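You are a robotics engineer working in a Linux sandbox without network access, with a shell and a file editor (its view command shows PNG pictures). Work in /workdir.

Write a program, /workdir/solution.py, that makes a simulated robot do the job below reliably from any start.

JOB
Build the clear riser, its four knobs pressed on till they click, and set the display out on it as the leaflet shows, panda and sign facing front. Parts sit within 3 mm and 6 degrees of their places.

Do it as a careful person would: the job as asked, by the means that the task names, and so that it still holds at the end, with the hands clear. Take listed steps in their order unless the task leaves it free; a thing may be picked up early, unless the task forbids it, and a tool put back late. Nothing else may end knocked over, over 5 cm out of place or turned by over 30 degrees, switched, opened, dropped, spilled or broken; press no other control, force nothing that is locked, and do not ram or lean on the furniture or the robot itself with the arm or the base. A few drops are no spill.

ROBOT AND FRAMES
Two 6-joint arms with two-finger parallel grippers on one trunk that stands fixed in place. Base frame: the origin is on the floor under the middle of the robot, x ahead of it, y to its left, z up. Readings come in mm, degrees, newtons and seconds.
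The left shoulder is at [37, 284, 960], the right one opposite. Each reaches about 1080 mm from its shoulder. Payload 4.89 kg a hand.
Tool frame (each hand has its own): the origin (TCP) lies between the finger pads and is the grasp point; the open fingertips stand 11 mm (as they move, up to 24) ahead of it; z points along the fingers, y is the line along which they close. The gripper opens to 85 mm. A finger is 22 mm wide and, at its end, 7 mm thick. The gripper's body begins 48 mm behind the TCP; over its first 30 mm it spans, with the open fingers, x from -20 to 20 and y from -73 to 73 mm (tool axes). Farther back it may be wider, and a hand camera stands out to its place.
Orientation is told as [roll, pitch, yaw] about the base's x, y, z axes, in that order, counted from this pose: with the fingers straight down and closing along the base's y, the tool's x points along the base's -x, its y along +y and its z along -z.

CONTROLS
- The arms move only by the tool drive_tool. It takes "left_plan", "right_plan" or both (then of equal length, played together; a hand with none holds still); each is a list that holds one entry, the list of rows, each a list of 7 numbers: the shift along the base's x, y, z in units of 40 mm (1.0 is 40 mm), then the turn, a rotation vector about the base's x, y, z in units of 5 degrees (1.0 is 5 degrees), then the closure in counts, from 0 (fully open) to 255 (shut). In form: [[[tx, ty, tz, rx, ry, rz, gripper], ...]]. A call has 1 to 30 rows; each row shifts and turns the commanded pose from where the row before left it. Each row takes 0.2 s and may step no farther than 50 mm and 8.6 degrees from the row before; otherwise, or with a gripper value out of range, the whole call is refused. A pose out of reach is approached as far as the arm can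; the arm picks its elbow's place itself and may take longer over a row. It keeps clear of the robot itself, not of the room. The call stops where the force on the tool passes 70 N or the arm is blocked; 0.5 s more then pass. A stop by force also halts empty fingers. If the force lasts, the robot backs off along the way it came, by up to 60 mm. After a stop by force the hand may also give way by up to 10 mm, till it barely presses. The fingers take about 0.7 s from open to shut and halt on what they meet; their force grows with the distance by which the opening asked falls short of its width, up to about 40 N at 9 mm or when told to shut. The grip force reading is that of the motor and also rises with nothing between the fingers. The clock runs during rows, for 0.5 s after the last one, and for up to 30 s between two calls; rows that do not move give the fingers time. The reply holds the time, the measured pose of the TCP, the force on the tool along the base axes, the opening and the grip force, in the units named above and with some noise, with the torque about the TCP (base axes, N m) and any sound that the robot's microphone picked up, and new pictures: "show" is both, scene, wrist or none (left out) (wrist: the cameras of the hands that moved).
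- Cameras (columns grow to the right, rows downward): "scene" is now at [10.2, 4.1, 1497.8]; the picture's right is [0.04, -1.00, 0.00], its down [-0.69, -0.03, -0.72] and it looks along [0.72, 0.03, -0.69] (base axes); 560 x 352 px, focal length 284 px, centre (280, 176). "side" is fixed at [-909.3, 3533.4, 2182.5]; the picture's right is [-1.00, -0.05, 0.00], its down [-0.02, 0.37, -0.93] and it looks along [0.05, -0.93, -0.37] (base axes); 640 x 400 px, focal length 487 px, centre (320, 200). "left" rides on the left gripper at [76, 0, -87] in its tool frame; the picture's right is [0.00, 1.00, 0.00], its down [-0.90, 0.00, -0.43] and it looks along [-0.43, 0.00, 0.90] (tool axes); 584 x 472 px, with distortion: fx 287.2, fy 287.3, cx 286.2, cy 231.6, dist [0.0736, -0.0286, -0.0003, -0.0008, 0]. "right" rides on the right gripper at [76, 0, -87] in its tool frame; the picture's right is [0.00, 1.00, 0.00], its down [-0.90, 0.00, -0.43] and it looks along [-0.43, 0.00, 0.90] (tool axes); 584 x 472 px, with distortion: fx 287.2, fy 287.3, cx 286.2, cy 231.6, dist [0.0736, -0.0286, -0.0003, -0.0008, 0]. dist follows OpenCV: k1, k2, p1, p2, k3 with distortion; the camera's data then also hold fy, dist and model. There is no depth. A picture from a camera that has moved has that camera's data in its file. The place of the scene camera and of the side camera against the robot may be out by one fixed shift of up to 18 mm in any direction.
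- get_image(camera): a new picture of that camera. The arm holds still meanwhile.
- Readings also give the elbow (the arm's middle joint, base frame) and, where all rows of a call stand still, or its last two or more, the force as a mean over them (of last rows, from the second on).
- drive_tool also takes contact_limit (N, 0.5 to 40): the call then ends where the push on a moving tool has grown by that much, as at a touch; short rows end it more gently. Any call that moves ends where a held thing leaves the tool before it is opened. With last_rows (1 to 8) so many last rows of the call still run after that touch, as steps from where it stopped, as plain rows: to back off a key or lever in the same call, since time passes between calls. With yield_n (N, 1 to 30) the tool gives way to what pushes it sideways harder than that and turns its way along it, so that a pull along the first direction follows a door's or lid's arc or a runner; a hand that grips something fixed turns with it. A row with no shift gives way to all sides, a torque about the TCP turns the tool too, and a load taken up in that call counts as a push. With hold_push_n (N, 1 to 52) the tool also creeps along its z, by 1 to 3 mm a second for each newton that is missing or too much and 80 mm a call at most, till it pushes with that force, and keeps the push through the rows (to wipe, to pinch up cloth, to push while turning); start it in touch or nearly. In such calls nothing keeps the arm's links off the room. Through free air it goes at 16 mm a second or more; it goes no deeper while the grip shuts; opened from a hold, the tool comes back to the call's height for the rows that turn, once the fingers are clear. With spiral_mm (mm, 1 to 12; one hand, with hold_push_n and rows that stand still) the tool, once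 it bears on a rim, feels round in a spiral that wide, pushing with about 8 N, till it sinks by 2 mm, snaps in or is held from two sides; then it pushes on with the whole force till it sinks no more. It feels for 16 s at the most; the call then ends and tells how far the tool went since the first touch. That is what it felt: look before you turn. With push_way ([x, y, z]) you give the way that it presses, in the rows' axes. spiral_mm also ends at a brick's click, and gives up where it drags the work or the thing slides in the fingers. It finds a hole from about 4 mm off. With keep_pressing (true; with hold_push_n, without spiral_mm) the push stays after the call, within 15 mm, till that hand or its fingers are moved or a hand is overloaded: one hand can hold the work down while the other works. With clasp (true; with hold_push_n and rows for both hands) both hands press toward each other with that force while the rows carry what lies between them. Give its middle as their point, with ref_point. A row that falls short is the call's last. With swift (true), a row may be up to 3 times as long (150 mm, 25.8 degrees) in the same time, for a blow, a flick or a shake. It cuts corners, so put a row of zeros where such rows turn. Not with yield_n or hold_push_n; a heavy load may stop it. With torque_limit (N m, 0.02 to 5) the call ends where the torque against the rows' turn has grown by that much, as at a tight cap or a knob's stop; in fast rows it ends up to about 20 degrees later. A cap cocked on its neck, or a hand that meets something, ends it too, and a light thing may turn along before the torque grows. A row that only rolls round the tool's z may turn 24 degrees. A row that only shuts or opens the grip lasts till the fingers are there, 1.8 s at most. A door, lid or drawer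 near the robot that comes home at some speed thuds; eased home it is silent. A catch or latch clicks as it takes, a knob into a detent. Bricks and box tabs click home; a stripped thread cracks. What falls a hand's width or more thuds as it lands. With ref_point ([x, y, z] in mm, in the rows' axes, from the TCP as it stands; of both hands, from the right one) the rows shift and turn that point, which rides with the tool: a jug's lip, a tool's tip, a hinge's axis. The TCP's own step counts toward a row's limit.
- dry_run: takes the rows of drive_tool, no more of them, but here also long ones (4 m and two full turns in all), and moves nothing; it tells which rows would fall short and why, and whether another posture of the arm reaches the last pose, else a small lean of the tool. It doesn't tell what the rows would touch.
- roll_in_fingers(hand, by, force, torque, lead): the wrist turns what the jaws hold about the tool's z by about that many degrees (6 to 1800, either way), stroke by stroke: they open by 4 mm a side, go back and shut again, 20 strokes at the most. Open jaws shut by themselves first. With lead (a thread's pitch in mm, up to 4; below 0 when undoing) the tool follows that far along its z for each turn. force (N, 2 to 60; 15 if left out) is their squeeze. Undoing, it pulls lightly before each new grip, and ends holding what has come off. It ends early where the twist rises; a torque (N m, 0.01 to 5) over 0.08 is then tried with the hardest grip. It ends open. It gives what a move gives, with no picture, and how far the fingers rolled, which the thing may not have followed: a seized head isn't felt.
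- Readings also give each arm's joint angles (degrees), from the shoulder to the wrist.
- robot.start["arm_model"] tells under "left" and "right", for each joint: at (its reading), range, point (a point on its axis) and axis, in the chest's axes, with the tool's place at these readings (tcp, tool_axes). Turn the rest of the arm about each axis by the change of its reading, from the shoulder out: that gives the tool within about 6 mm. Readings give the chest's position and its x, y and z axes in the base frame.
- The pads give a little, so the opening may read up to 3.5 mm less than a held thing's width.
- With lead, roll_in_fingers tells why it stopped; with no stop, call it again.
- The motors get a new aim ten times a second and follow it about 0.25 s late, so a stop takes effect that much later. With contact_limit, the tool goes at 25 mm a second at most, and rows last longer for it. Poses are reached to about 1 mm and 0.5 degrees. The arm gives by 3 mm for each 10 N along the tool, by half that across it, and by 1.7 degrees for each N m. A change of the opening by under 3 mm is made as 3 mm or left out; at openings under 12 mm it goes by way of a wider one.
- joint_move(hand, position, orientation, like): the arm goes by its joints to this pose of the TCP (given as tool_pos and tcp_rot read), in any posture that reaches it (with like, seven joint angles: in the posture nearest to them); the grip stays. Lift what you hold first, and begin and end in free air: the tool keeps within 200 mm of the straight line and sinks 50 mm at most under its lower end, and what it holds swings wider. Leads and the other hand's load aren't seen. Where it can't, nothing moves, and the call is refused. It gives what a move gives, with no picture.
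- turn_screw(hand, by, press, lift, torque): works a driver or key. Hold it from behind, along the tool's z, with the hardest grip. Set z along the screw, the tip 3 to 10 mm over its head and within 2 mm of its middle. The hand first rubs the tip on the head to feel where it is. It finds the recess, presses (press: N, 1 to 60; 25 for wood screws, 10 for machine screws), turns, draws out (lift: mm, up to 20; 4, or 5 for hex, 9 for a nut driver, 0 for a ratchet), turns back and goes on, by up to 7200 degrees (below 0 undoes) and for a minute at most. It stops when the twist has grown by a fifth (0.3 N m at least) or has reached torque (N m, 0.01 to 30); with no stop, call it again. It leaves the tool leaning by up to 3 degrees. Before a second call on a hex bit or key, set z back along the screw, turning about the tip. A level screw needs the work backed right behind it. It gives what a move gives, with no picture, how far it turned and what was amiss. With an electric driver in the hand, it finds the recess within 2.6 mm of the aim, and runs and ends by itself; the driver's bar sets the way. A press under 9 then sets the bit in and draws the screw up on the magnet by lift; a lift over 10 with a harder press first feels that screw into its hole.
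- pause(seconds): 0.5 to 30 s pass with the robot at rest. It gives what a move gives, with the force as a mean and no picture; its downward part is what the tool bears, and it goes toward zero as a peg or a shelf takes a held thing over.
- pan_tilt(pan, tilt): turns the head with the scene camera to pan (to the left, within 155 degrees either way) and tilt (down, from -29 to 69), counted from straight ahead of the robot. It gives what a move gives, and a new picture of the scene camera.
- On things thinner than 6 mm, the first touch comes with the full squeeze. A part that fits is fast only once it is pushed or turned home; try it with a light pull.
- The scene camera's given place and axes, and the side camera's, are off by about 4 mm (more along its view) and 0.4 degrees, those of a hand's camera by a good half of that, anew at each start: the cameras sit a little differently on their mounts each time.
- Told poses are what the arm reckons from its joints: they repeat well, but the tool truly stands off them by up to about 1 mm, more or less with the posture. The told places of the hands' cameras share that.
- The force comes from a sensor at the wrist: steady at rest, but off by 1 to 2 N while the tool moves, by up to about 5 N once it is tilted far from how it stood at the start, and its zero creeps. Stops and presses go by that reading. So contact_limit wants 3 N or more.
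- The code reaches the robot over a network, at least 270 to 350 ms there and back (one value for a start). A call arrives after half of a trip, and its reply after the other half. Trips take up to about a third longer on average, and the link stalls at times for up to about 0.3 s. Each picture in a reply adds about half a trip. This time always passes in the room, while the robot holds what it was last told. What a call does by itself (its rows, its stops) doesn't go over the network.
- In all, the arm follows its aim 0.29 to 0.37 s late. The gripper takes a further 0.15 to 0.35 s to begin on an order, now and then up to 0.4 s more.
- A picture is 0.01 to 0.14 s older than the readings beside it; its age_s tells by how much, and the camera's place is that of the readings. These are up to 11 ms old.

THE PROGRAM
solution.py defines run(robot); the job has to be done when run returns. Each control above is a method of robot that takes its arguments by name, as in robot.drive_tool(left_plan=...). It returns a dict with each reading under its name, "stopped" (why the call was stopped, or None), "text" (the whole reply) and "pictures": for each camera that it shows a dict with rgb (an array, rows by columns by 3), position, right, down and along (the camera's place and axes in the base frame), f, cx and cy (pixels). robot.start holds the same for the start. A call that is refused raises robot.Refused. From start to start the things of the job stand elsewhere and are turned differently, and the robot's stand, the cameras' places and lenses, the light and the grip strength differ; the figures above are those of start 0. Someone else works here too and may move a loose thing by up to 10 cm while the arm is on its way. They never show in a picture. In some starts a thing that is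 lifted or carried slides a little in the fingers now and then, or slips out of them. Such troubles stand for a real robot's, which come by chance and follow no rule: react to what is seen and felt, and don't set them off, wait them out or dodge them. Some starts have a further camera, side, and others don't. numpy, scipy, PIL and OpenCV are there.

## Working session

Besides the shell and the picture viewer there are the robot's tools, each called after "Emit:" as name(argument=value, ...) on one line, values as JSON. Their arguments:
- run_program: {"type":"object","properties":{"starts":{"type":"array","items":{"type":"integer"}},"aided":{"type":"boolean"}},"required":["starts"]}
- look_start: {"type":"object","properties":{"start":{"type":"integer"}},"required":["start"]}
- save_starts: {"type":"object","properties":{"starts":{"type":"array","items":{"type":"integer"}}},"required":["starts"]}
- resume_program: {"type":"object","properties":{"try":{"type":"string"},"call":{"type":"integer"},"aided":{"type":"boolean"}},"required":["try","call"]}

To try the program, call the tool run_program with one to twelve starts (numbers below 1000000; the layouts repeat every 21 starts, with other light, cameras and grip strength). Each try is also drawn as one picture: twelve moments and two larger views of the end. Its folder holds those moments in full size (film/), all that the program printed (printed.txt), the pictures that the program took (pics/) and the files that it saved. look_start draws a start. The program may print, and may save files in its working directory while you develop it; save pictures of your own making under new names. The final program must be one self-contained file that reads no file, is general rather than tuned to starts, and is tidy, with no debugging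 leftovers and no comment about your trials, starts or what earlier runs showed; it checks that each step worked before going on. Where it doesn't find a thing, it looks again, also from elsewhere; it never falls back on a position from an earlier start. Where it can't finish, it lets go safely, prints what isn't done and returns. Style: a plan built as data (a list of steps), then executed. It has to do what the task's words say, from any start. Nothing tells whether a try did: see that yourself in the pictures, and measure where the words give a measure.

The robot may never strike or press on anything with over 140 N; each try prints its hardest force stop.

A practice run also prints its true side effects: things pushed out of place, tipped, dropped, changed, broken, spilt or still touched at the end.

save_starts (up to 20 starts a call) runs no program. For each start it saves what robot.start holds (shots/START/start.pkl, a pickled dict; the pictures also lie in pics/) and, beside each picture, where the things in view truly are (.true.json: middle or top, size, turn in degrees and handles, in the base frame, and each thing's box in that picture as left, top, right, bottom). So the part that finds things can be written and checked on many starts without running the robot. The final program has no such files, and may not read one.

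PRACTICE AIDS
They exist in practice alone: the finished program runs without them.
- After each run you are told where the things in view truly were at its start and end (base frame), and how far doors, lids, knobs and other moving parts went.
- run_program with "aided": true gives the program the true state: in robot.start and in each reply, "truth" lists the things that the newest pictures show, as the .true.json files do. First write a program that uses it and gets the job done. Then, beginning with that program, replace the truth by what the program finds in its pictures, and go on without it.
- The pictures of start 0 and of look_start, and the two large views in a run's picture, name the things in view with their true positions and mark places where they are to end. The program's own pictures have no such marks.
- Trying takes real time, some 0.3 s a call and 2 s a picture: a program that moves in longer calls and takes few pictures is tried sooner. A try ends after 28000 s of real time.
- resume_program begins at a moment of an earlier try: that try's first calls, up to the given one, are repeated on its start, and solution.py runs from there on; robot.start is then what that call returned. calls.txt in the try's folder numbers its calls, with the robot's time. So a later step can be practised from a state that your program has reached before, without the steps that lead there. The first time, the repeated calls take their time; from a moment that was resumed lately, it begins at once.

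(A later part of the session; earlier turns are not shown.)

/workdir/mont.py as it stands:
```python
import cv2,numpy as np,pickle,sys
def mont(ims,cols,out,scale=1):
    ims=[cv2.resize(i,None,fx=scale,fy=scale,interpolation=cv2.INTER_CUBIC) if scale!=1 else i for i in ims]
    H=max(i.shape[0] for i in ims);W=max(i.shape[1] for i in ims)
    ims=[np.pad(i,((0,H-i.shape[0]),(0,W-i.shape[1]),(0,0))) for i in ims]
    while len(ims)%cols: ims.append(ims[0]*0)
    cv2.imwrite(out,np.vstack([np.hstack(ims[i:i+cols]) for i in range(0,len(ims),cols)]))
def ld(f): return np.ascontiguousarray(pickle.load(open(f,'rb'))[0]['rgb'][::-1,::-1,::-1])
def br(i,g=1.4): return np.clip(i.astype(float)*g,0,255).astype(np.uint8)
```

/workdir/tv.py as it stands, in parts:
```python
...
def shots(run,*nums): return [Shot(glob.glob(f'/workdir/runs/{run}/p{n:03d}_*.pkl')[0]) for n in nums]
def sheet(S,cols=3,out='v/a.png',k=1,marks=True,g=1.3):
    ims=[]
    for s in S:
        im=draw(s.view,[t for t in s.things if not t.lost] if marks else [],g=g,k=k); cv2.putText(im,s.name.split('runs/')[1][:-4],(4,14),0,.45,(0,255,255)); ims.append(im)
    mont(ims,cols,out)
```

```bash
cd /workdir && cat src/d_space.py src/e_hands.py
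```

```text
# ------------------------------------------------------------------------ reach and free space

DOWN = frame(rotation=np.diag([-1.0, 1, -1]))


def tool_pose(position, angles):
    return frame(position, Rotation.from_euler("xyz", angles, degrees=True).as_matrix()) @ DOWN


def posture(side, tools):
    """For poses of the left (1) or right (-1) tool: the reach that the arm has to spare,
    the roll of its last joint, and the level direction in which it points."""
    mirror = np.array([1, side, 1])
    x, z = tools[..., :3, 0] * mirror, tools[..., :3, 2] * mirror
    wrist = place_of(tools) * mirror - 242 * z - (60, 420, 960)
    pan = np.arctan2(wrist[..., 1], wrist[..., 0]) + np.arcsin(134 / length(wrist[..., :2]))
    ahead = np.stack([np.cos(pan), np.sin(pan), 0 * pan], -1)
    link = np.cross(z, np.cross(Z, ahead))
    link /= length(link)[..., None]
    spare = 817 - np.sqrt(length(wrist - 100 * link) ** 2 - 134 ** 2)
    roll = np.degrees(np.arctan2(-(x * np.cross(link, z)).sum(-1), -(x * link).sum(-1)))
    return spare, roll, ahead * mirror


def within_reach(side, tools):
    """The poses, drawn toward the shoulder where the arm would not get there."""
    for _ in range(2):
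        spare, _, ahead = posture(side, tools)
        tools = frame(ahead * np.minimum(spare - 4, 0)[..., None]) @ tools
    return tools


def blend(side, start, goal):
    """Closely spaced tool poses from start to goal that turn the way the wrist can."""
    ends = []
    for pose in (start, goal):
        angles = Rotation.from_matrix((pose @ DOWN)[:3, :3]).as_euler("xyz", degrees=True)
        ahead = posture(side, pose)[2]
        pan = np.degrees(np.arctan2(ahead[1], ahead[0]))
        ends.append(np.r_[place_of(pose), angles[:2], pan + wrap(angles[2] - pan)])
    change = ends[1] - ends[0]
    rows = int(np.ceil(max(length(change[:3]) / 24, length(change[3:]) / 7, 1)))
    values = np.linspace(*ends, 4 * rows + 1)
    return tool_pose(values[:, :3], values[:, 3:])


def skin(parts, spacing, margin=0):
    """Points all over the parts; a fourth column holds the margin to be kept around each."""
    dense = np.vstack([part.points for part in parts] + [part.surface(3000)[0] for part in parts])
    points = dense[np.unique((dense / spacing).round(), axis=0, return_index=True)[1]]
    return np.c_[points, np.full(len(points), margin)]


@cache
def gripper_skin(opening):
    fingers = finger_parts(opening)
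    return np.vstack([skin(fingers[:4], 6), skin(fingers[4:] + [PALM], 13, 2),
                      skin(WRIST, 22, 6), skin([FOREARM], 45, 12)])


@cache
def thing_skin(shape):
    return skin(shape.parts, np.clip(shape.radius / 5, 6, 16))


class Relief:
    """The height of the things over each millimetre of the table, widened by even margins."""
    CORNER, SIZE = np.array([450, -800]), np.array([850, 1700])

    def __init__(self, things):
        heights = np.full(self.SIZE, TABLE, np.float32)
        for part in [part.moved(thing.pose) for thing in things for part in thing.shape.parts
                     if part.role not in ("print", "line")]:
            corners = self.cells(part.points)
            low, high = corners.min(0), corners.max(0) + 1
            inside = np.zeros(high - low, np.uint8)
            cv2.fillConvexPoly(inside, cv2.convexHull(corners - low)[..., ::-1].copy(), 1)
            cells = np.argwhere(inside) + low
            roofs = part.planes[part.planes[:, 2] > 0.1]
            top = (-((cells + self.CORNER) @ roofs[:, :2].T + roofs[:, 3]) / roofs[:, 2]).min(-1)
            top = top.clip(max=part.points[:, 2].max())
            heights[tuple(cells.T)] = np.maximum(heights[tuple(cells.T)], top)
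        widened = [heights]
        for _ in range(14):
            crossed = cv2.dilate(widened[-1], cv2.getStructuringElement(cv2.MORPH_CROSS, (3, 3)))
            widened.append(cv2.dilate(crossed, np.ones((3, 3), np.uint8)))
        self.heights = np.stack(widened)

    def cells(self, points):
        return np.clip(points[..., :2] - self.CORNER + 0.5, 0, self.SIZE - 1).astype(np.int32)

    def overlap(self, poses, body, margin):
        """How far a body in each of these poses would have to rise to clear everything."""
        world = apply(poses.astype(np.float32), body[:, :3].astype(np.float32))
        cells, widths = self.cells(world), (body[:, 3].astype(int) + margin) // 2
        return (self.heights[widths, cells[..., 0], cells[..., 1]] - world[..., 2]).max(-1)

    def crowding(self, poses, body):
        """A cost for the poses that grows as the room around the body shrinks."""
        cost, free = np.full(len(poses), np.inf), np.arange(len(poses))
        for margin, price in ((0, 9), (2, 2), (4, 0.7), (6, 0.25), (10, 0)):
            free = free[self.overlap(poses[free], body, margin) < -0.4]
            cost[free] = price
        return cost

    def route(self, side, start, goal, body, gap):
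        """Poses that lead straight up from start and then, `gap` above all things, over goal."""
        poses = blend(side, start, goal)
        poses[:, 2, 3] = min(start[2, 3], goal[2, 3])
        for _ in range(2):
            rise = self.overlap(poses, body, 14) + gap
            rise[-1] = max(rise[-1], goal[2, 3] - poses[-1, 2, 3])
            rise[0] = max(rise[0], start[2, 3] - poses[0, 2, 3])
            apart = abs(np.subtract.outer(*[np.arange(len(poses))] * 2))
            heights = (poses[:, 2, 3] + rise.clip(min=0) - 8 * (apart - 4).clip(min=0)).max(1)
            poses[:, 2, 3] = heights
            poses = within_reach(side, poses)
        return [poses[0], *poses[::4]]


# -------------------------------------------------------------------------------------- grasps

@dataclass(frozen=True)
class Handle:
    """Two opposite faces of a thing that the fingers can pinch."""
    width: float
    depths: tuple           # heights for the fingers' lowest corner, the best first
    azimuths: tuple = (0,)  # at 0 the fingers close along the thing's y
    at: tuple = (0, 0)
    shifts: tuple = (0,)    # along the faces
    squeeze: float = 12     # by how much the opening asked falls short of the width
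    gap: float = 7          # by how much the fingers open to let go
    lean: float = 55        # the most that the tool may lean along the faces
    turns: int = 15         # the thing is put down turned by a multiple of this
    hover: float = 0        # how far over its seat the thing is let go, where the fingers lack room
    cost: float = 0
    rest: str = "upright"   # how the thing rests in the frame that all this is given in


HANDLES = {
    "plinth": [Handle(36.5, (8.5,), (90, 270), (-20, -60), lean=15),
               Handle(36.5, (8.5,), (90, 270), (-90, -60), lean=15, cost=1),
               Handle(15, (21.5,), (0, 180), SLOT, (0, -25, 25), cost=8)],
    "deck": [Handle(4, (DECK_TOP + 1.2,), (0, 180), (0, 55.5), lean=25)],
    "post": [Handle(15, (46, 58, 70))],
    "sign": [Handle(4, (18, 30), (0, 180))],
    "knob": [Handle(19.8, (2, 4), squeeze=3)],
    "dish": [Handle(55.6, (1.5, 5), (90,), shifts=(0, -15, 15), squeeze=4),
             Handle(3, (DISH_FLOOR + 2,), (90, 270), (26, 0), (0, -15, 15), gap=5, lean=15, cost=6)],
    "panda": [Handle(38, (24, 34), (0, 180), (0, 1.5)), Handle(41, (24, 34), (90, 270), cost=1)],
    "truffle": [Handle(21.4, (3,), (90,), squeeze=2.5, turns=180, hover=5),
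                Handle(21.4, (7.5,), (90,), squeeze=2.5, turns=180, hover=0.5, cost=6),
                Handle(21.4, (3,), squeeze=2.5, hover=5, cost=8)],
    **{f"{colour} tin": [Handle(36.4, (17, 26, 36))] for colour in SOCKETS},
    **{f"{colour} tub": [Handle(46, (40, 48, 60), (0,), shifts=(0, -16, 16), squeeze=6),
                         Handle(57.6, (40, 48, 60), (90,), shifts=(0, -11, 11), squeeze=6)]
       for colour in ("green", "red")},
}
KNOB_TOP = Handle(0, (18,))


@cache
def handles(kind, rest):
    """The usual handles of an upright thing; else those across its middle, as it lies."""
    if rest == "upright":
        return HANDLES[kind]
    body = apply(SHAPES[kind].resting(rest), skin(SHAPES[kind].parts, 0.3)[:, :3])
    widths = {(90, 270): np.ptp(body[abs(body[:, 1]) < 11, 0]),
              (0, 180): np.ptp(body[abs(body[:, 0]) < 11, 1])}
    depths = (0.5 if body[:, 2].max() < 10 else 1.2, *[depth for depth in (8, 20) if depth < body[:, 2].max() / 2 - 4])
    return [Handle(width, depths, azimuths, shifts=(0, -2, 2), rest=rest,
                   squeeze=HANDLES[kind][0].squeeze + 1)
            for azimuths, width in widths.items() if width < OPEN - 4]


@cache
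def grasps(shape, handle):
    """Tool poses in the thing's frame, one row for each turn after which the thing looks the
    same again, and a cost for each column."""
    leans = np.arange(-handle.lean, handle.lean + 1, 5)
    azimuth, depth, shift, lean, centred = grid(handle.azimuths, handle.depths, handle.shifts,
                                                leans, (0, 1))
    corner = -11 * np.clip(lean / 35, -1, 1) * (1 - centred)
    height = depth + (11 - abs(corner)) * abs(np.sin(np.radians(lean)))
    poses = (inverse(shape.resting(handle.rest)) @ level(*handle.at, height, azimuth)
             @ level(shift, 0, 0) @ about(Y, lean) @ DOWN
             @ level(-corner, 0, -fingertip(handle.width)))
    rank = (depth[:, None] == handle.depths).argmax(1)
    cost = handle.cost + 1.5 * rank + 2 * (shift != 0) + 3 * centred
    keep = (centred == 0) | (abs(lean) >= 35)
    knuckles = apply(poses, skin(finger_parts(handle.width + 1)[4:] + [PALM], 5)[:, :3])
    for solid in shape.solids:
        keep[keep] = ~solid.contains(knuckles[keep]).any(-1)
    return about(Z, np.arange(0, 360, shape.repeat))[:, None] @ poses[keep], cost[keep]


def effort(side, tools, relief, opening):
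    """A cost for working at each of the tool poses, infinite where the arm cannot."""
    spare, roll, _ = posture(side, raised(tools, 20))
    lean = tilt_of(tools @ DOWN)
    cost = (lean / 22) ** 2 + (roll / 125) ** 4 + ((25 - spare).clip(min=0) / 10) ** 2
    cost += 1.5 * (-tools[..., 2, 0]).clip(min=0) + 30 * tools[..., 2, 1] ** 2
    possible = (spare > 3) & (abs(roll) < 163) & (lean < 58) & (abs(tools[..., 2, 1]) < 0.3)
    cost[possible] += relief.crowding(tools[possible], gripper_skin(round(opening)))
    return np.where(possible, cost, np.inf), roll


@dataclass
class Move:
    """A way to take a thing and to bring it to a goal."""
    cost: float
    side: int
    handle: Handle
    opening: float
    grasp: np.ndarray       # the tool's pose in the thing's frame
    spin: np.ndarray        # which of the goal's equal turns the thing ends in


def choose_move(thing, goal, before, after, choices):
    """The cheapest move, given the relief when it is taken and when it is let go; or None.
    For a thing that the fingers keep missing, the choice is varied."""
    moves = []
    for side, handle in product((1, -1), choices):
        poses, cost = grasps(thing.shape, handle)
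        cost = cost + np.random.default_rng(thing.misses).random(len(cost)) * (thing.misses > 1) * 4
        leave, last_roll = effort(side, raised(goal, handle.hover) @ poses, after,
                                  min(handle.width + handle.gap, OPEN))
        leave[np.arange(0, 360, thing.shape.repeat) % handle.turns > 0] = np.inf
        if np.isinf(leave).all():
            continue
        useful = np.isfinite(leave).any(0)
        poses, cost, leave, last_roll = (a[..., useful, :, :] if a.ndim > 2 else a[..., useful]
                                         for a in (poses, cost, leave, last_roll))
        for gap, price in ((15, 0), (handle.gap, 3)):
            opening = min(handle.width + gap, OPEN)
            take, first_roll = effort(side, thing.pose @ poses, before, opening)
            total = take[:, None] + leave + abs(first_roll[:, None] - last_roll) / 150 + cost
            first, last, column = np.unravel_index(total.argmin(), total.shape)
            moves.append(Move(total.min() + price, side, handle, opening, poses[first, column],
                              poses[last, column] @ inverse(poses[first, column])))
            if total.min() < 6:
                break
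    return min((move for move in moves if np.isfinite(move.cost)), key=lambda move: move.cost,
               default=None)

# --------------------------------------------------------------------------------------- hands

class Hand:
    """One arm with its gripper and its camera."""

    def __init__(self, robot, name, side):
        self.robot, self.name, self.side = robot, name, side
        self.lens, self.asked, self.clicked = Lens(), OPEN, False
        self.held, self.grasp, self.handle, self.tries = None, None, None, 0
        self.note(robot.start)

    def note(self, reply):
        self.tool = tool_pose(reply[f"{self.name}_tool_pos"], reply[f"{self.name}_tcp_rot"])
        self.opening = reply[f"{self.name}_grip_width"]
        self.force = np.array(reply[f"{self.name}_contact_force"])
        self.clicked |= "snap" in reply["text"] or "click" in reply["text"]
        if self.held:
            self.held.pose = self.tool @ inverse(self.grasp)

    def play(self, rows, **options):
        """Play rows of six numbers; returns why the robot stopped short, or None."""
        counts = int(np.clip(round((OPEN - self.asked) / 0.335), 0, 255))
        for first in range(0, len(rows), 30):
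            plan = [[[*map(float, row), counts] for row in rows[first:first + 30]]]
            reply = self.robot.drive_tool(**{f"{self.name}_plan": plan}, **options)
            self.note(reply)
            empty = self.opening < self.asked + 1.3 or "left the tool" in (reply["stopped"] or "")
            if self.held and empty:
                thing, self.held = self.held, None
                thing.lost = True
                raise Setback(f"the {thing.kind} slipped out of the fingers")
            if reply["stopped"]:
                return reply["stopped"]
        return None

    def rows(self, poses, strides):
        """The rows that lead through the poses, each leg in strides of at most so many mm."""
        rows, last = [], self.tool
        for pose, stride in zip(poses, np.broadcast_to(strides, len(poses))):
            shift = place_of(pose) - place_of(last)
            turn = Rotation.from_matrix(pose[:3, :3] @ last[:3, :3].T).as_rotvec(degrees=True)
            count = int(np.ceil(max(length(shift) / stride, length(turn) / min(8, stride), 1)))
            rows += [np.r_[shift / 40, turn / 5] / count] * count
            last = pose
        return rows

    def go(self, poses, stride=30):
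        """Move through free air."""
        stopped = self.play(self.rows(poses, stride) + [np.zeros(6)])
        if stopped or length(place_of(self.tool) - place_of(poses[-1])) > 12:
            raise Setback(f"the {self.name} arm did not get through ({stopped or 'it fell short'})")

    def lower(self, goal, gently=0, limit=4):
        """Go down to the goal, the last `gently` mm slowly, or till the tool meets something.
        Returns how far above the goal it then stands."""
        height = self.tool[2, 3] - goal[2, 3]
        self.go([within_reach(self.side, raised(goal, height))])
        beyond = 2 if self.held and not self.handle.hover else 0
        legs = [raised(goal, min(height, gently)), raised(goal, -beyond)]
        self.play(self.rows(legs, (5, 1.5)), contact_limit=limit)
        return self.tool[2, 3] - goal[2, 3]

    def rise(self, height):
        self.go([raised(self.tool, height)])

    def press(self, force, seconds=1.0, **options):
        """Push straight down with this force, then ease off. Returns the force that was reached."""
        self.play([np.zeros(6)] * round(seconds / 0.2), hold_push_n=force, push_way=[0, 0, -1],
                  **options)
        reached = self.force[2]
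        for _ in range(3):
            if self.force[2] > 5:
                self.rise(0.25 * (self.force[2] - 2))
        return reached

    def move_fingers(self, opening):
        self.asked = float(np.clip(opening, 0, OPEN))
        self.play([np.zeros(6)] * 4)

    def look(self):
        picture = self.robot.get_image(camera=self.name)["pictures"][self.name]
        return View(picture, self.lens, self.tool, self.opening)


def vantage(point, distance, angles):
    """The tool pose at these angles from which the hand's camera looks at the point."""
    return tool_pose(point, angles) @ frame(np.array([0.43, 0, -0.9]) * distance - (76, 0, -87))
```

```bash
cd /workdir && cat build.sh drop.py; cat dev.py 2>/dev/null; ls; cat tv.py | head -120; cat t14.py; cat fr.py; cat sh.py
```

```text
#!/bin/bash
# build.sh [dev]: join src/*.py into solution.py
cd /workdir
python - "$@" <<'PY'
import glob,sys
s='\n'.join(open(f).read() for f in sorted(glob.glob('src/[a-z]_*.py')))
for a in sys.argv[1:]: s+=open(a+'.py').read()
open('solution.py','w').write(s); compile(s,'solution.py','exec'); print(s.count('\n'),'lines')
PY

# ---- test only: fumble on purpose, to practise the recovery; carry on after a failure
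_FUMBLED = set(); _rng = np.random.default_rng(int(_time.time() * 1000) % 100000 + _os.getpid()); _S['budget'] = 1700
_FUMBLE = dict(post=.3, sign=.7, tin=.35, deck=.15, knob=.3, tub=.45, dish=.6, panda=.7, truffle=.35)
_go = Hand.go
def _fumble(hand, poses, stride=30):
    t = hand.held
    if t and np.all(stride == 20) and t not in _FUMBLED:
        _FUMBLED.add(t)
        if _rng.random() < _FUMBLE.get(t.kind.split()[-1], 0):
            rows = hand.rows(poses, stride); k = int(min(_rng.integers(1, 12), len(rows) - 4)); c = lambda w: int(np.clip(round((OPEN - w) / 0.335), 0, 255))
            plan = [[*map(float, r), c(hand.asked if i < k else hand.opening + 8)] for i, r in enumerate(rows[:k + 5])]
            hand.note(hand.robot.drive_tool(**{hand.name + '_plan': [plan]})); _log('FUMBLE', t.kind, 'row', k, place_of(t.pose))
            hand.play([np.zeros(6)] * 4)
    _go(hand, poses, stride)
Hand.go = _fumble
def _run(robot):
    job = Job(robot)
    for step in PLAN:
        try: job.attempt(step)
        except RuntimeError: raise
        except Exception as f:
            print('FAILED', step.title, repr(f)[:70])
            if not isinstance(f, Failure): _log(_tb.format_exc()[-700:])
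            job.give_up(); job.scene.things = [t for t in job.scene.things if not (t.lost and t.kind in PORTABLE)]
            if 'post' in step.title and 'knob' not in step.title: return


# ======================= development hook (not part of the final program)
import pickle as _pk, time as _time, traceback as _tb, builtins as _bi, os as _os
np.set_printoptions(precision=1, suppress=True, linewidth=220)
_LOG = open('log.txt', 'w'); _S = dict(n=0, t=0, pic=0, job=None, truth=[], hist=[])
def _log(*a): _bi.print('%6.1f' % _S['t'], *a, file=_LOG, flush=True)
def print(*a): _log('PRINT', *a); _S['hist'].append(' '.join(map(str, a))[:110])
_NAMES = {'sign in holder': 'sign', 'holder': 'rest', 'rack': 'block'}
def _err(thing):
    c = [o for o in _S['truth'] if _NAMES.get(thing.kind, thing.kind).split()[-1] in o['name']]
    if thing.kind != 'rack': c = [o for o in c if 'block' not in o['name'] and ('rest' not in o['name']) == (thing.kind != 'holder')]
    if not c: return 'no truth'
    m = apply(thing.pose, [thing.shape.middle if thing.kind != 'sign in holder' else (0, 0, 36)])[0]
    o = min(c, key=lambda o: length(o['centre'] - m)); r = thing.shape.repeat
    return 'err %s yaw %.1f tilt %.1f/%s' % (m - o['centre'], ((yaw_of(thing.pose) - o['yaw'] + r / 2) % r - r / 2) * (r > 15), tilt_of(thing.pose), o.get('tilt'))
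class _Spy:
    def __init__(s, r): s.r = r; s.start = r.start
    def __getattr__(s, name):
        def call(**kw):
            _S['n'] += 1
            if _S['n'] > _S.get('budget', 1100): raise RuntimeError('call budget')
            rep = getattr(s.r, name)(**kw)
            _S['t'] = rep.get('t', _S['t'])
            if name == 'get_image': _S['truth'] = rep.get('truth') or []
            elif name == 'drive_tool':
                h = 'left' if 'left_plan' in kw else 'right'; rows = np.array(kw[h + '_plan'][0])
                extra = [l for l in rep['text'].split('\n') if not l.startswith(('t:', 'left', 'right', 'chest', 'head'))]
                _log('  #%d' % _S['n'], h[0], len(rows), 'd', rows[:, :3].sum(0) * 40, 'g', int(rows[0, 6]), {k: v for k, v in kw.items() if 'plan' not in k and k != 'push_way'} or '',
                     '->', rep[h + '_tool_pos'], 'F', rep[h + '_contact_force'], 'w', rep[h + '_grip_width'], rep[h + '_grasp_force'], ' | '.join(extra).replace('the force on the tool changed by as much as was asked; the commanded pose now lies on the row\'s line, as far along as the tool got', 'TOUCH').replace(' (left hand)', '').replace(' (right hand)', '')[:300])
            return rep
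        return call
def _wrap(cls, name, after=None, before=None):
    f = getattr(cls, name)
    def g(*a, **k):
        t0 = _time.process_time()
        if before: before(*a, **k)
        r = f(*a, **k)
        if after: after(r, _time.process_time() - t0, *a, **k)
        return r
    setattr(cls, name, g)
def _state():
    j = _S['job']
    return [(t.kind, t.pose, j.scene.things.index(t.on) if t.on else None, t.rest, t.lost, (t.rim, t.measured, [(_ix(s.base), s.place, s.rim) for s in t.seats])) for t in j.scene.things]
def _ix(t): return _S['job'].scene.things.index(t) if t else None
def _looked(v, dt, hand):
    import sys
    _S['pic'] += 1; j = _S['job']; fr = sys._getframe(2); tag = fr.f_code.co_name
    while tag in ('view_from', 'look_around', 'glance') or '<' in tag: fr = fr.f_back; tag = fr.f_code.co_name
    name = 'p%03d_%s_%s' % (_S['pic'], tag, hand.name[0]); _log('  look', name, ('held ' + _err(hand.held)) if hand.held else '')
    p = dict(v.picture); p['rgb'] = cv2.imencode('.png', p['rgb'])[1]
    _pk.dump(dict(picture=p, tool=hand.tool, opening=hand.opening, error=hand.lens.error, grey=hand.lens.grey, truth=_S['truth'], things=_state(), step=_S.get('step'), call=_S['n'],
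                  sides=j.scene.sides if j.scene else None, held=j.scene.things.index(hand.held) if hand.held else None, grasp=hand.grasp, asked=hand.asked,
                  lenses={h.name[0]: (h.lens.error, h.lens.grey) for h in j.hands.values()}, placed={k: j.scene.things.index(t) for k, t in j.placed.items()},
                  handle=hand.handle and vars(hand.handle), clicked=[_ix(t) for t in j.clicked]), open(name + '.pkl', 'wb'))
_wrap(Hand, 'look', _looked)
_wrap(Matcher, 'likeness', lambda r, dt, m, *a: _S.update(like=r))
_wrap(Scene, 'sharpen', lambda r, dt, *a: _S.setdefault('fits', []).append(r))
_wrap(Scene, 'confirm', lambda r, dt, s, t, v: _log('  confirm', t.kind, r, 'n %d share %.2f like %.2f' % (*max(_S['fits'], key=lambda f: f[0]), _S.get('like', 0)), place_of(t.pose), '%.1f' % yaw_of(t.pose), _err(t)), lambda *a: _S.update(fits=[]))
_wrap(Scene, 'identify', lambda r, dt, s, t, *a: _log('  identify', t.kind, r, t.rest, place_of(t.pose), '%.1f' % yaw_of(t.pose), _err(t), '%.1fs' % dt))
_wrap(Scene, 'discover', lambda r, dt, s, t, *a, **k: _log('  discover', t.kind, r, t.rest, 'like %.2f' % _S.get('like', 0), place_of(t.pose), '%.1f' % yaw_of(t.pose), _err(t) if len(a) > 1 else '', '%.1fs' % dt))
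_refine = refine
def refine(things, views, others, spread, *a):
    p0 = things[0].pose; r = _refine(things, views, others, spread, *a)
    if spread[2]: _log('  refine', things[0].kind, 'n %d share %.2f' % r, 'change', place_of(things[0].pose) - place_of(p0), Rotation.from_matrix(things[0].pose[:3, :3] @ p0[:3, :3].T).as_rotvec(degrees=True), _err(things[0]))
    return r
def _planned(m, dt, j, t, goal, start=None):
    f = lambda T: 'lean %.0f roll %.0f spare %.0f' % (tilt_of(T @ DOWN), posture(m.side, T)[1], posture(m.side, T)[0])
    m and start is None and _log("  plan", t.kind, t.rest, place_of(t.pose), '->', place_of(goal), '%s c%.1f w%.0f o%.0f | %s | %s' % ('LR'[m.side < 0], m.cost, m.handle.width, m.opening, f(t.pose @ m.grasp), f(goal @ m.spin @ m.grasp)) if m else None, '%.1fs' % dt)
_wrap(Job, 'plan', _planned)
_wrap(Job, 'attempt', None, lambda j, s: (_S.update(job=j, step=s.title), _log('STEP', s.title, 'call', _S['n'])))
_calibrate = calibrate
def calibrate(*a):
    r = _calibrate(*a); _log('  calibrated %.2f' % r, np.round(a[1][0].lens.error, 2).tolist(), place_of(a[0].pose), '%.2f' % yaw_of(a[0].pose)); return r
_run = run
def run(robot):
    try: _run(_Spy(robot))
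    except Exception: _log(_tb.format_exc()); _bi.print(_tb.format_exc()[-900:])
    _log('END cpu %.0f' % _time.process_time(), 'calls', _S['n'], 'pics', _S['pic'])
    _pk.dump(_state(), open('end.pkl', 'wb')); _bi.print(len(_S['hist']) - 1, 'setbacks;', _S['hist'][-1:])
def _grade(T):
    get = lambda n: [o for o in T if n in o['name'] and 'block' not in o['name'] and 'rest' not in o['name']]
    pl = get('plinth')[0]; P = level(*pl['centre'][:2], 0, pl['yaw']); loc = lambda o: apply(inverse(P), [o['centre']])[0]
    d = lambda k: (MARKS[k][0], MARKS[k][1] + 35.5)
    want = [('post', (*a, 803), None) for a in POST_HOLES] + [('tin', (*a, 776.8), None) for a in SOCKETS.values()] + [('knob', (*a, 859), None) for a in POST_HOLES]
    pairs = [(np.array(w[:2]), min(get(n), key=lambda o: length(loc(o) - w))['centre'][:2]) for n, w, _ in want[:7] if get(n)]
    pairs = [(a, b) for a, b in pairs if length(apply(P, [(*a, 0)])[0, :2] - b) < 5]
    if len(pairs) > 2:
        f = least_squares(lambda v: np.concatenate([apply(P @ level(v[0], v[1], 0, v[2]), [(*a, 0)])[0, :2] - b for a, b in pairs] + [v * .2]), np.zeros(3)).x; P = P @ level(f[0], f[1], 0, f[2])
    want += [('sign', (*SLOT, 790), 360), ('deck', (0, 35.5, 860), 360), ('tub', (*d('green tub'), 894), 180), ('tub', (*d('red tub'), 894), 180), ('panda', (*d('panda'), 890), 360), ('dish', (*d('dish'), 860), 180)]
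    want += [('truffle', (d('dish')[0], d('dish')[1] + y, 863.8), None) for y in (29, 0, -29)]; out = []
    for n, w, rep in want:
        if not get(n): out.append(n + ' unseen'); continue
        o = min(get(n), key=lambda o: length(loc(o) - w)); e = loc(o) - w; y = ((o['yaw'] - yaw_of(P) + rep / 2) % rep - rep / 2) if rep else 0
        bad = length(e) > 3 or abs(y) > 6 or o.get('tilt', 0) > 6
        if bad or length(e) > 1.8 or abs(y) > 3: out.append('%s%s %s y%.0f t%s' % ('BAD ' * int(bad), n, e.round(1).tolist() if length(e) < 15 else 'far', y, o.get('tilt', 0)))
    return '; '.join(out) or 'all within 1.8'
_run2 = run
def run(robot):
    _run2(robot)
    T = robot.get_image(camera='scene').get('truth')
    if T: _pk.dump(T, open('endtruth.pkl', 'wb')); _log('PRINT GRADE', _grade(T))
ba.py
ba2.py
base.py
build.sh
cal0.pkl
cal0b.pkl
dev.py
drop.py
dump.py
e1.py
e2.py
ed.py
ex.py
f2.py
f3.py
f4.py
fit.py
fr.py
id014.pkl
kin.py
lens010.pkl
lg.py
lg.sh
m1.py
m2.py
m3.py
meas.py
mont.py
ortho.py
pics
pr.sh
r1.py
r2.py
r3.py
r4.py
rs.py
runs
sh.py
shots
shp.py
solution.py
src
src_010
src_013
src_015
src_017
start0
t1.py
t10.py
t11.py
t12.py
t13.py
t14.py
t15.py
t2.py
t3.py
t4.py
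t5.py
t6.py
t7.py
t8.py
t9.py
tumb.py
tv.py
v
worlds.pkl
x1.py
x2.py
x3.py
x4.py
x5.py
x6.py
"""offline helpers"""
import glob,pickle,time,sys
for _f in sorted(glob.glob('/workdir/src/[a-z]_*.py')): exec(compile(open(_f).read(),_f,'exec'))
from mont import mont,br
np.set_printoptions(precision=1,suppress=True,linewidth=190)
def toolof(r,h): return frame(r[h+'_tool_pos'],Rotation.from_euler('xyz',r[h+'_tcp_rot'],degrees=True).as_matrix()@np.diag([-1.,1,-1]))
def load(f,h,lens):
    p,T,r=pickle.load(open(f,'rb'))
    if h+'_tool_pos' in r: v=View(p,lens,toolof(r,h),r[h+'_grip_width'])
    else:
        v=View(p,lens,None,85); v.tool=v.told@inverse(frame((76,0,-87),np.array([[0,1,0],[-.903,0,-.4295],[-.4295,0,.903]]).T))
    v.truth=T or []; v.hand=h; v.name=f; return v
def survey_views(d,pat='s[012]'):
    L={'left':Lens(),'right':Lens()}; V=[]
    for h in L:
        vs=[load(f,h,L[h]) for f in sorted(glob.glob(f'{d}/{pat}{h[0]}.pkl'))]; L[h].grey=balance(vs); V+=vs
    return V,L
def draw(v,things,g=1.3,k=1,hid=False):
    im=br(v.picture['rgb'][...,::-1],g).copy()
    if hid: m=v.hidden(); im[m&~(cv2.erode(m.astype(np.uint8),np.ones((3,3)))>0)]=(255,0,255)
    if k!=1: im=cv2.resize(im,None,fx=k,fy=k,interpolation=cv2.INTER_CUBIC)
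    for t in things:
        P=contour(v,[t])[0]
        for u in ((v.project(P)+.5)*k-.5).round().astype(int):
            if 0<=u[0]<im.shape[1] and 0<=u[1]<im.shape[0]: im[u[1],u[0]]=(255,255,0)
    return im[::-1,::-1].copy()
def crop(v,t,size=200,g=1.4,things=None,kmax=5):
    uv=v.project(apply(t.pose,t.shape.points)); m=(uv.max(0)+uv.min(0))/2; k=min(kmax,(size-10)/(np.ptp(uv,axis=0).max()+10)); c=size/2
    im=br(cv2.warpAffine(v.picture['rgb'][...,::-1],np.array([[-k,0,c+k*m[0]],[0,-k,c+k*m[1]]]),(size,size),flags=cv2.INTER_CUBIC),g).copy()
    for o in things or [t]:
        P=contour(v,[o])[0]
        for p in (c-k*(v.project(P)-m)).round().astype(int):
            if 0<=p.min() and p.max()<size: im[p[1],p[0]]=(255,255,0)
    return im
DIRS=sorted(glob.glob('/workdir/runs/005_start*')+glob.glob('/workdir/runs/007_start*'),key=lambda d:int(d.split('start')[1])%21)
class Shot:
    def __init__(s,f):
        d=pickle.load(open(f,'rb')); s.__dict__.update(d); s.name=f
        d['picture']['rgb']=cv2.imdecode(d['picture']['rgb'],1)
        s.view=View(d['picture'],Lens(d['error'],d['grey']),d['tool'],d['opening'])
        s.scene=Scene(); s.scene.sides=d['sides']
        T=[Thing(k,p,lost=l) for k,p,o,r,l,pl in d['things']]
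        for t,e in zip(T,d['things']): t.attach(T[e[2]] if e[2] is not None else None); t.rim,t.measured=e[5][:2] if e[5] else (0,False)
        s.scene.things=s.things=T; s.held=T[d['held']] if d['held'] is not None else None
def shots(run,*nums): return [Shot(glob.glob(f'/workdir/runs/{run}/p{n:03d}_*.pkl')[0]) for n in nums]
def sheet(S,cols=3,out='v/a.png',k=1,marks=True,g=1.3):
    ims=[]
    for s in S:
        im=draw(s.view,[t for t in s.things if not t.lost] if marks else [],g=g,k=k); cv2.putText(im,s.name.split('runs/')[1][:-4],(4,14),0,.45,(0,255,255)); ims.append(im)
    mont(ims,cols,out)
from tv import *
def endjob(run):
    st=pickle.load(open(f'runs/{run}/end.pkl','rb')); last=Shot(sorted(glob.glob(f'runs/{run}/p*.pkl'))[-1])
    j=Job.__new__(Job); j.scene=Scene(); j.scene.sides=last.sides; j.placed={}
    T=j.scene.things=[Thing(k,p,lost=l) for k,p,o,r,l,pl in st]
    for t,e in zip(T,st): t.attach(T[e[2]] if e[2] is not None else None); t.rim,t.measured=e[5][:2]
    return j
def why(j,thing,goal):
    others=j.scene.without(*j.scene.riders(thing)); after=Relief(others); before=Relief(j.scene.without())
    for side in (1,-1):
        for h in handles(thing.kind,thing.rest):
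            poses,cost=grasps(thing.shape,h)
            for nm,P,R,op in (('leave',(goal@poses)[np.arange(0,360,thing.shape.repeat)%h.turns==0],after,h.width+h.gap),('take',thing.pose@poses,before,h.width+h.gap)):
                P=P.reshape(-1,4,4); spare,roll,_=posture(side,raised(P,20)); ok=(spare>3)&(abs(roll)<163)&(tilt_of(P@DOWN)<58)&(abs(P[:,2,1])<.2)
                if not ok.any(): print(side,nm,'unreachable spare %.0f'%spare.max(), 'roll',roll[spare>3][:8]); continue
                S=gripper_skin(round(min(op,OPEN))); ov=R.overlap(P[ok],S,0); b=P[ok][ov.argmin()]
                w=apply(b,S[:,:3]); c=R.cells(w); d=R.heights[S[:,3].astype(int)//2,c[:,0],c[:,1]]-w[:,2]
                print(side,nm,'n',ok.sum(),'best overlap %.1f'%ov.min(),'lean %.0f'%tilt_of(b@DOWN),'at',S[d.argmax()],'world',w[d.argmax()])
if __name__=='__main__':
    for r in ('015_start1','015_start2'):
        j=endjob(r); d=j.scene.one('dish'); print(r,place_of(d.pose),yaw_of(d.pose))
        for y in (29,0): why(j,j.scene.one('truffle'),d.pose@level(0,y,DISH_FLOOR))
    j=endjob('015_start16'); print(16); why(j,j.scene.one('deck'),j.scene.one('plinth').pose@level(0,35.5,105))
    j=endjob('015_start3'); t=j.scene.one('green tub'); print(3,t.rest,t.centre); why(j,t,level(900,-300,TABLE))
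"""fr.py RUN: compact story of each fumble or slip"""
import sys,glob,re
for d in sorted(glob.glob(f'/workdir/runs/{sys.argv[1]}_start*')):
    if sys.argv[2:] and d.split('start')[1] not in sys.argv[2:]: continue
    print('==',d.split('/')[-1]); ev=None
    def flush():
        if ev:
            o=[]; 
            for e in ev:
                if o and o[-1][0]==e: o[-1][1]+=1
                else: o.append([e,1])
            o=[e+(f'x{n}' if n>1 else '') for e,n in o]; print(' ',' '.join(o if len(o)<16 else o[:9]+['…%d…'%(len(o)-13)]+o[-4:]))
    for l in open(d+'/log.txt'):
        t=l[:7].strip()
        if 'STEP' in l or ' END ' in l: flush(); ev=None
        if 'GRADE' in l or ' END ' in l or 'Error' in l: print(' ',l[7:].strip().replace('PRINT ','')[:260]); continue
        m=re.search(r'FUMBLE (.*) row',l)
        if m: ev=(ev or [])+[f'{t[:-2]} DROP {m[1]}']; skip=True; continue
        if 'PRINT' in l and 'riser is built' not in l:
            s=l.split('PRINT ')[1].strip(); s=s if 'FAILED' in s or 'Stopped' in s else s.split(': ',1)[1].replace('; trying again','').replace('the ','')
            s=s.replace(' is not where it was put','≠put').replace(' is not where it was','≠was').replace(' slipped out of fingers',' OUT').replace('fingers did not close on ','noclose ').replace(' as they should','').replace('fingers met something above ','met ')
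            if ev and 'DROP' in ev[-1] and 'OUT' in s: continue
            ev=(ev or [t[:-2]])+['!'+s[:90]]
        m=re.search(r'identify (.*?) (True|False) ([a-z][a-z 0-9]*?) \[(.*?)\].*?(err \[(.*?)\].*tilt [\d.]+/(\w+)|no truth)',l)
        if m and ev:
            e=max(abs(float(x)) for x in m[6].split()) if m[6] else 99; z=float(m[4].split()[2])
            ev.append('id-no' if m[2]=='False' else f'id({m[3][:9].replace(" ","")}/{m[7]}'+(f' e{e:.0f}' if e>2.5 else '')+')')
        m=re.search(r' plan .*-> \[(.*?)\] ([LR] c[\d.]+)',l)
        if m and ev and not ev[-1].startswith('mv'): ev.append('mv')
    flush()
from tv import *
a=sys.argv[1:]; marks='-n' not in a; a=[x for x in a if x!='-n']
S=shots(a[0],*map(int,a[1:])); sheet(S,min(len(S),3 if len(S)!=4 else 2),marks=marks)
```

```bash
cd /workdir && for s in 0 2 6 7 9 10 13 16; do echo "== $s"; grep -E "FUMBLE|discover post|identify post|look p.*(lookouts|examine|search|overview)|PRINT" runs/021_start$s/log.txt | awk '/FUMBLE/{f=1} f' | sed 's/  look //; s/ held.*//' | awk '{ if ($2 ~ /^p[0-9]/) {printf "%s ", substr($2,1,7)} else print substr($0,1,130)}' | head -14; done
```

```text
== 0
 214.5 FUMBLE post row 2 [948.4 311.1 796.5]
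 216.7 PRINT stand post 2 in the plinth: the post slipped out of the fingers; trying again
p033_se p034_se p035_lo p036_lo p037_lo  243.9   discover post True lying 0 like 0.79 [1055.6  180.6  747.5] 85.4 err [   3.2 -168.9    0.5] yaw 0.0 tilt 90.0/90 0.6s
p038_ex p039_ex p040_ex p041_ex  266.7   identify post True lying 0 [1061.4  350.5  747.5] -88.3 err [   6.1 -112.1    0.5] yaw -0.0 tilt 90.0/90 1.3s
 266.7 PRINT FAILED stand post 2 in the plinth Failure('there is no way to take the post')
 283.8 PRINT GRADE BAD post far y0 t0; BAD post far y0 t0; BAD post far y0 t0; BAD tin far y0 t0; BAD tin far y0 t0; BAD tin far y
== 2
 222.4 FUMBLE post row 6 [915.9 123.9 823.8]
 224.6 PRINT stand post 2 in the plinth: the post slipped out of the fingers; trying again
p033_lo p034_lo p035_lo  239.3   discover post True lying 0 like 0.71 [1033.1  273.5  747.5] -73.8 err [123.   80.1 -11.5] yaw 0.0 tilt 90.0/106 0.5s
p036_ex p037_ex p038_ex p039_ex  262.1   identify post True lying 0 [1055.7  206.8  747.5] 95.8 err [123.1 -19.9 -53.5] yaw 0.0 tilt 90.0/0 1.2s
 321.1 FUMBLE post row 7 [859.4 225.3 796. ]
 323.3 PRINT stand post 3 in the plinth: the post slipped out of the fingers; trying again
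p044_lo p045_lo p046_lo  338.3   discover post True lying 0 like 0.81 [1058.   213.5  747.5] -88.1 err [133.8  17.9 -11.5] yaw 0.0 tilt 90.0/106 0.5s
p047_ex p048_ex p049_ex p050_ex  361.0   identify post True lying 0 [1064.5   80.1  747.5] 87.7 err [140.8  -2.3 -11.5] yaw 0.0 tilt 90.0/106 1.1s
 361.0 PRINT FAILED stand post 3 in the plinth Failure('there is no way to take the post')
 377.7 PRINT GRADE post [-1.3, -1.4, 0.0] y0 t0; BAD post far y0 t0; BAD post far y0 t0; BAD tin far y0 t0; BAD tin far y0 t0; BAD
== 6
 235.5 FUMBLE post row 2 [928.  215.2 814.4]
 237.7 PRINT stand post 2 in the plinth: the post slipped out of the fingers; trying again
p033_se p034_se p035_lo p036_lo p037_lo  264.5   discover post True lying 0 like 0.63 [1019.4  471.4  747.5] -90.5 err [ 92.9  55.7 -53.5] yaw 0.0 tilt 90.0/0 0.5s
p038_ex p039_ex p040_ex p041_ex  287.2   identify post True lying 0 [1018.2  508.6  765.2] 52.2 err [ 94.7  93.8 -45.3] yaw 0.0 tilt 99.7/0 1.4s
 376.7 PRINT FAILED stand post 4 in the plinth Failure('there is no way to take the post')
 392.0 PRINT GRADE BAD post far y0 t0; BAD tin far y0 t0; BAD tin far y0 t0; BAD tin far y0 t0; BAD knob far y0 t0; BAD knob far y
== 7
 220.1 FUMBLE post row 10 [896.2 196.7 884.7]
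 222.2 PRINT stand post 2 in the plinth: the post slipped out of the fingers; trying again
p033_lo p034_lo p035_lo  234.4   discover post True lying 0 like 0.78 [1060.5   77.2  747.5] 101.8 err [171.9 -46.3 -55.5] yaw -0.0 tilt 90.0/0 0.5s
p036_ex p037_ex p038_ex p039_ex  256.6   identify post True lying 0 [1059.6   76.   760.7] -160.6 err [174.5 -47.  -44.8] yaw 0.0 tilt 92.5/0 1.2s
 256.6 PRINT FAILED stand post 2 in the plinth Failure('there is no way to take the post')
 273.5 PRINT GRADE post [-1.3, -1.4, 0.0] y0 t0; BAD post far y0 t0; BAD post far y0 t0; BAD post far y0 t0; BAD tin far y0 t0; BA
== 9
 237.7 FUMBLE post row 8 [916.9 309.  819.4]
 239.9 PRINT stand post 2 in the plinth: the post slipped out of the fingers; trying again
p033_lo p034_lo p035_lo  255.8   discover post True lying 0 like 0.69 [1039.9  224.7  747.5] 86.4 err [-4.5  6.2  0.5] yaw -0.0 tilt 90.0/90 0.5s
p036_ex p037_ex p038_ex p039_ex  278.7   identify post False lying 0 [1041.5  271.5  747.5] 89.0 err [-5.4 53.1  0.5] yaw 0.0 tilt 90.0/90 1.5s
 278.7   discover post True lying 0 like 0.69 [1040.   220.3  747.5] 86.7 err [-4.7  1.8  0.5] yaw -0.0 tilt 90.0/90 0.2s
p040_ex p041_ex p042_ex p043_ex  305.6   identify post True lying 0 [1048.1  330.9  763.1] -7.1 err [-3.2 -0.7 17.4] yaw -0.0 tilt 88.7/90 1.7s
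 305.6 PRINT FAILED stand post 2 in the plinth Failure('there is no way to take the post')
 324.5 PRINT GRADE BAD post far y0 t0; BAD post far y0 t0; BAD post far y0 t0; BAD tin far y0 t0; BAD tin far y0 t0; BAD tin far y
== 10
 213.9 FUMBLE post row 10 [909.5  88.1 829.6]
 216.1 PRINT stand post 2 in the plinth: the post slipped out of the fingers; trying again
p033_lo p034_lo p035_lo  231.4   discover post True lying 0 like 0.64 [1036.6  214.4  747.5] -88.6 err [  5.  122.8  -0.5] yaw 0.0 tilt 90.0/90 0.5s
p036_ex p037_ex p038_ex p039_ex  253.9   identify post False lying 0 [1036.6  214.4  747.5] -88.6 err [  5.  122.8  -0.5] yaw 0.0 tilt 90.0/90 0.4s
 253.9   discover post True lying 0 like 0.64 [1036.6  214.4  747.5] -88.6 err [  5.  122.8  -0.5] yaw 0.0 tilt 90.0/90 0.2s
p040_ex p041_ex p042_ex p043_ex  279.4   identify post False lying 0 [1036.6  214.4  747.5] -88.6 err [  5.  122.8  -0.5] yaw 0.0 tilt 90.0/90 0.4s
 279.4   discover post True lying 0 like 0.64 [1036.6  214.4  747.5] -88.6 err [  5.  122.8  -0.5] yaw 0.0 tilt 90.0/90 0.2s
p044_ex p045_ex p046_ex p047_ex  304.6   identify post False lying 0 [1036.6  214.4  747.5] -88.6 err [  5.  122.8  -0.5] yaw 0.0 tilt 90.0/90 0.4s
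p048_ov p049_ov p050_ov p051_ov p052_ov p053_ov  331.7   discover post True lying 0 like 0.70 [1037.2  224.6  747.5] -88.6 err [  5.6 133.   -0.5] yaw 0.0 tilt 90.0/90 0.9s
p054_ex p055_ex p056_ex p057_ex  358.1   identify post False lying 0 [1037.2  224.6  747.5] -88.6 err [  5.6 133.   -0.5] yaw 0.0 tilt 90.0/90 0.4s
 358.1   discover post True lying 0 like 0.70 [1037.2  224.6  747.5] -88.6 err [  5.6 133.   -0.5] yaw 0.0 tilt 90.0/90 0.5s
p058_ex p059_ex p060_ex p061_ex  383.6   identify post False lying 0 [1037.2  224.6  747.5] -88.6 err [  5.6 133.   -0.5] yaw 0.0 tilt 90.0/90 0.4s
 383.6   discover post True lying 0 like 0.70 [1037.2  224.6  747.5] -88.6 err [  5.6 133.   -0.5] yaw 0.0 tilt 90.0/90 0.5s
p062_ex p063_ex p064_ex p065_ex  409.3   identify post False lying 0 [1037.2  224.6  747.5] -88.6 err [  5.6 133.   -0.5] yaw 0.0 tilt 90.0/90 0.4s
== 13
 129.1 FUMBLE truffle row 11 [ 719.7 -199.5  843.7]
 131.3 PRINT slide the deck to the table's edge: the truffle slipped out of the fingers; trying again
p024_lo p025_lo p026_lo p027_ex p028_ex p029_ex p030_ex  221.7 PRINT draw the plinth within reach: the fingers did not close on the truffle as they should; trying again
p034_lo p035_lo p036_lo p037_ex p038_ex p039_ex p040_ex p042_ex p043_ex p044_ex p045_ex  333.1 PRINT draw the plinth within reach: the plinth slipped out of the fingers; trying again
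p047_lo p048_lo p049_lo p050_ex p051_ex p052_ex p053_ex  435.3 FUMBLE post row 7 [876.4 141.1 798.1]
 437.7 PRINT stand post 1 in the plinth: the post slipped out of the fingers; trying again
p059_se p060_se p061_se p062_se p063_lo p064_lo p065_lo  476.7   discover post True lying 0 like 0.81 [1055.8  169.3  747.5] 101.8 err [123.3 -53.2 -53.5] yaw -0.0 tilt 90.0/0 0.6s
p066_ex p067_ex p068_ex p069_ex  499.9   identify post True lying 0 [1061.2  195.6  746.7] 135.6 err [128.8 -27.8 -44.6] yaw -0.0 tilt 80.1/0 1.1s
 535.3 PRINT FAILED stand post 2 in the plinth Failure('there is no way to take the post')
 551.0 PRINT GRADE BAD post far y0 t0; BAD post far y0 t90; BAD post far y0 t0; BAD tin far y0 t0; BAD tin far y0 t0; BAD tin far 
== 16
 297.3 FUMBLE post row 10 [908.1 218.6 822.5]
 299.5 PRINT stand post 2 in the plinth: the post slipped out of the fingers; trying again
p038_lo p039_lo p040_lo  315.1   discover post True lying 0 like 0.73 [1014.5   75.5  747.5] 85.7 err [145.8 -37.1 -55.5] yaw -0.0 tilt 90.0/0 0.5s
p041_ex p042_ex p043_ex p044_ex  337.8   identify post False lying 0 [1014.5   75.5  747.5] 85.7 err [145.8 -37.1 -55.5] yaw -0.0 tilt 90.0/0 0.4s
 337.8   discover post True lying 0 like 0.67 [1025.1  164.5  747.5] 87.1 err [155.   52.1 -55.5] yaw -0.0 tilt 90.0/0 0.3s
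p045_ex p046_ex p047_ex p048_ex  363.2   identify post True lying 0 [1030.2  233.1  747.5] -94.8 err [152.5   7.6 -55.5] yaw -0.0 tilt 90.0/0 1.3s
 363.2 PRINT FAILED stand post 2 in the plinth Failure('there is no way to take the post')
 380.4 PRINT GRADE BAD post far y0 t0; BAD post far y0 t0; BAD post far y0 t0; BAD tin far y0 t0; BAD tin far y0 t0; BAD tin far y
```

```bash
cd /workdir && cat > t16.py <<'E'
from tv import *
S=shots('021_start0',35,36)+shots('021_start2',34)+shots('021_start7',34)+shots('021_start10',34)+shots('021_start13',64)
sheet(S,3,marks=False,g=1.0)
E
python t16.py && echo ok
```

```text
ok
```

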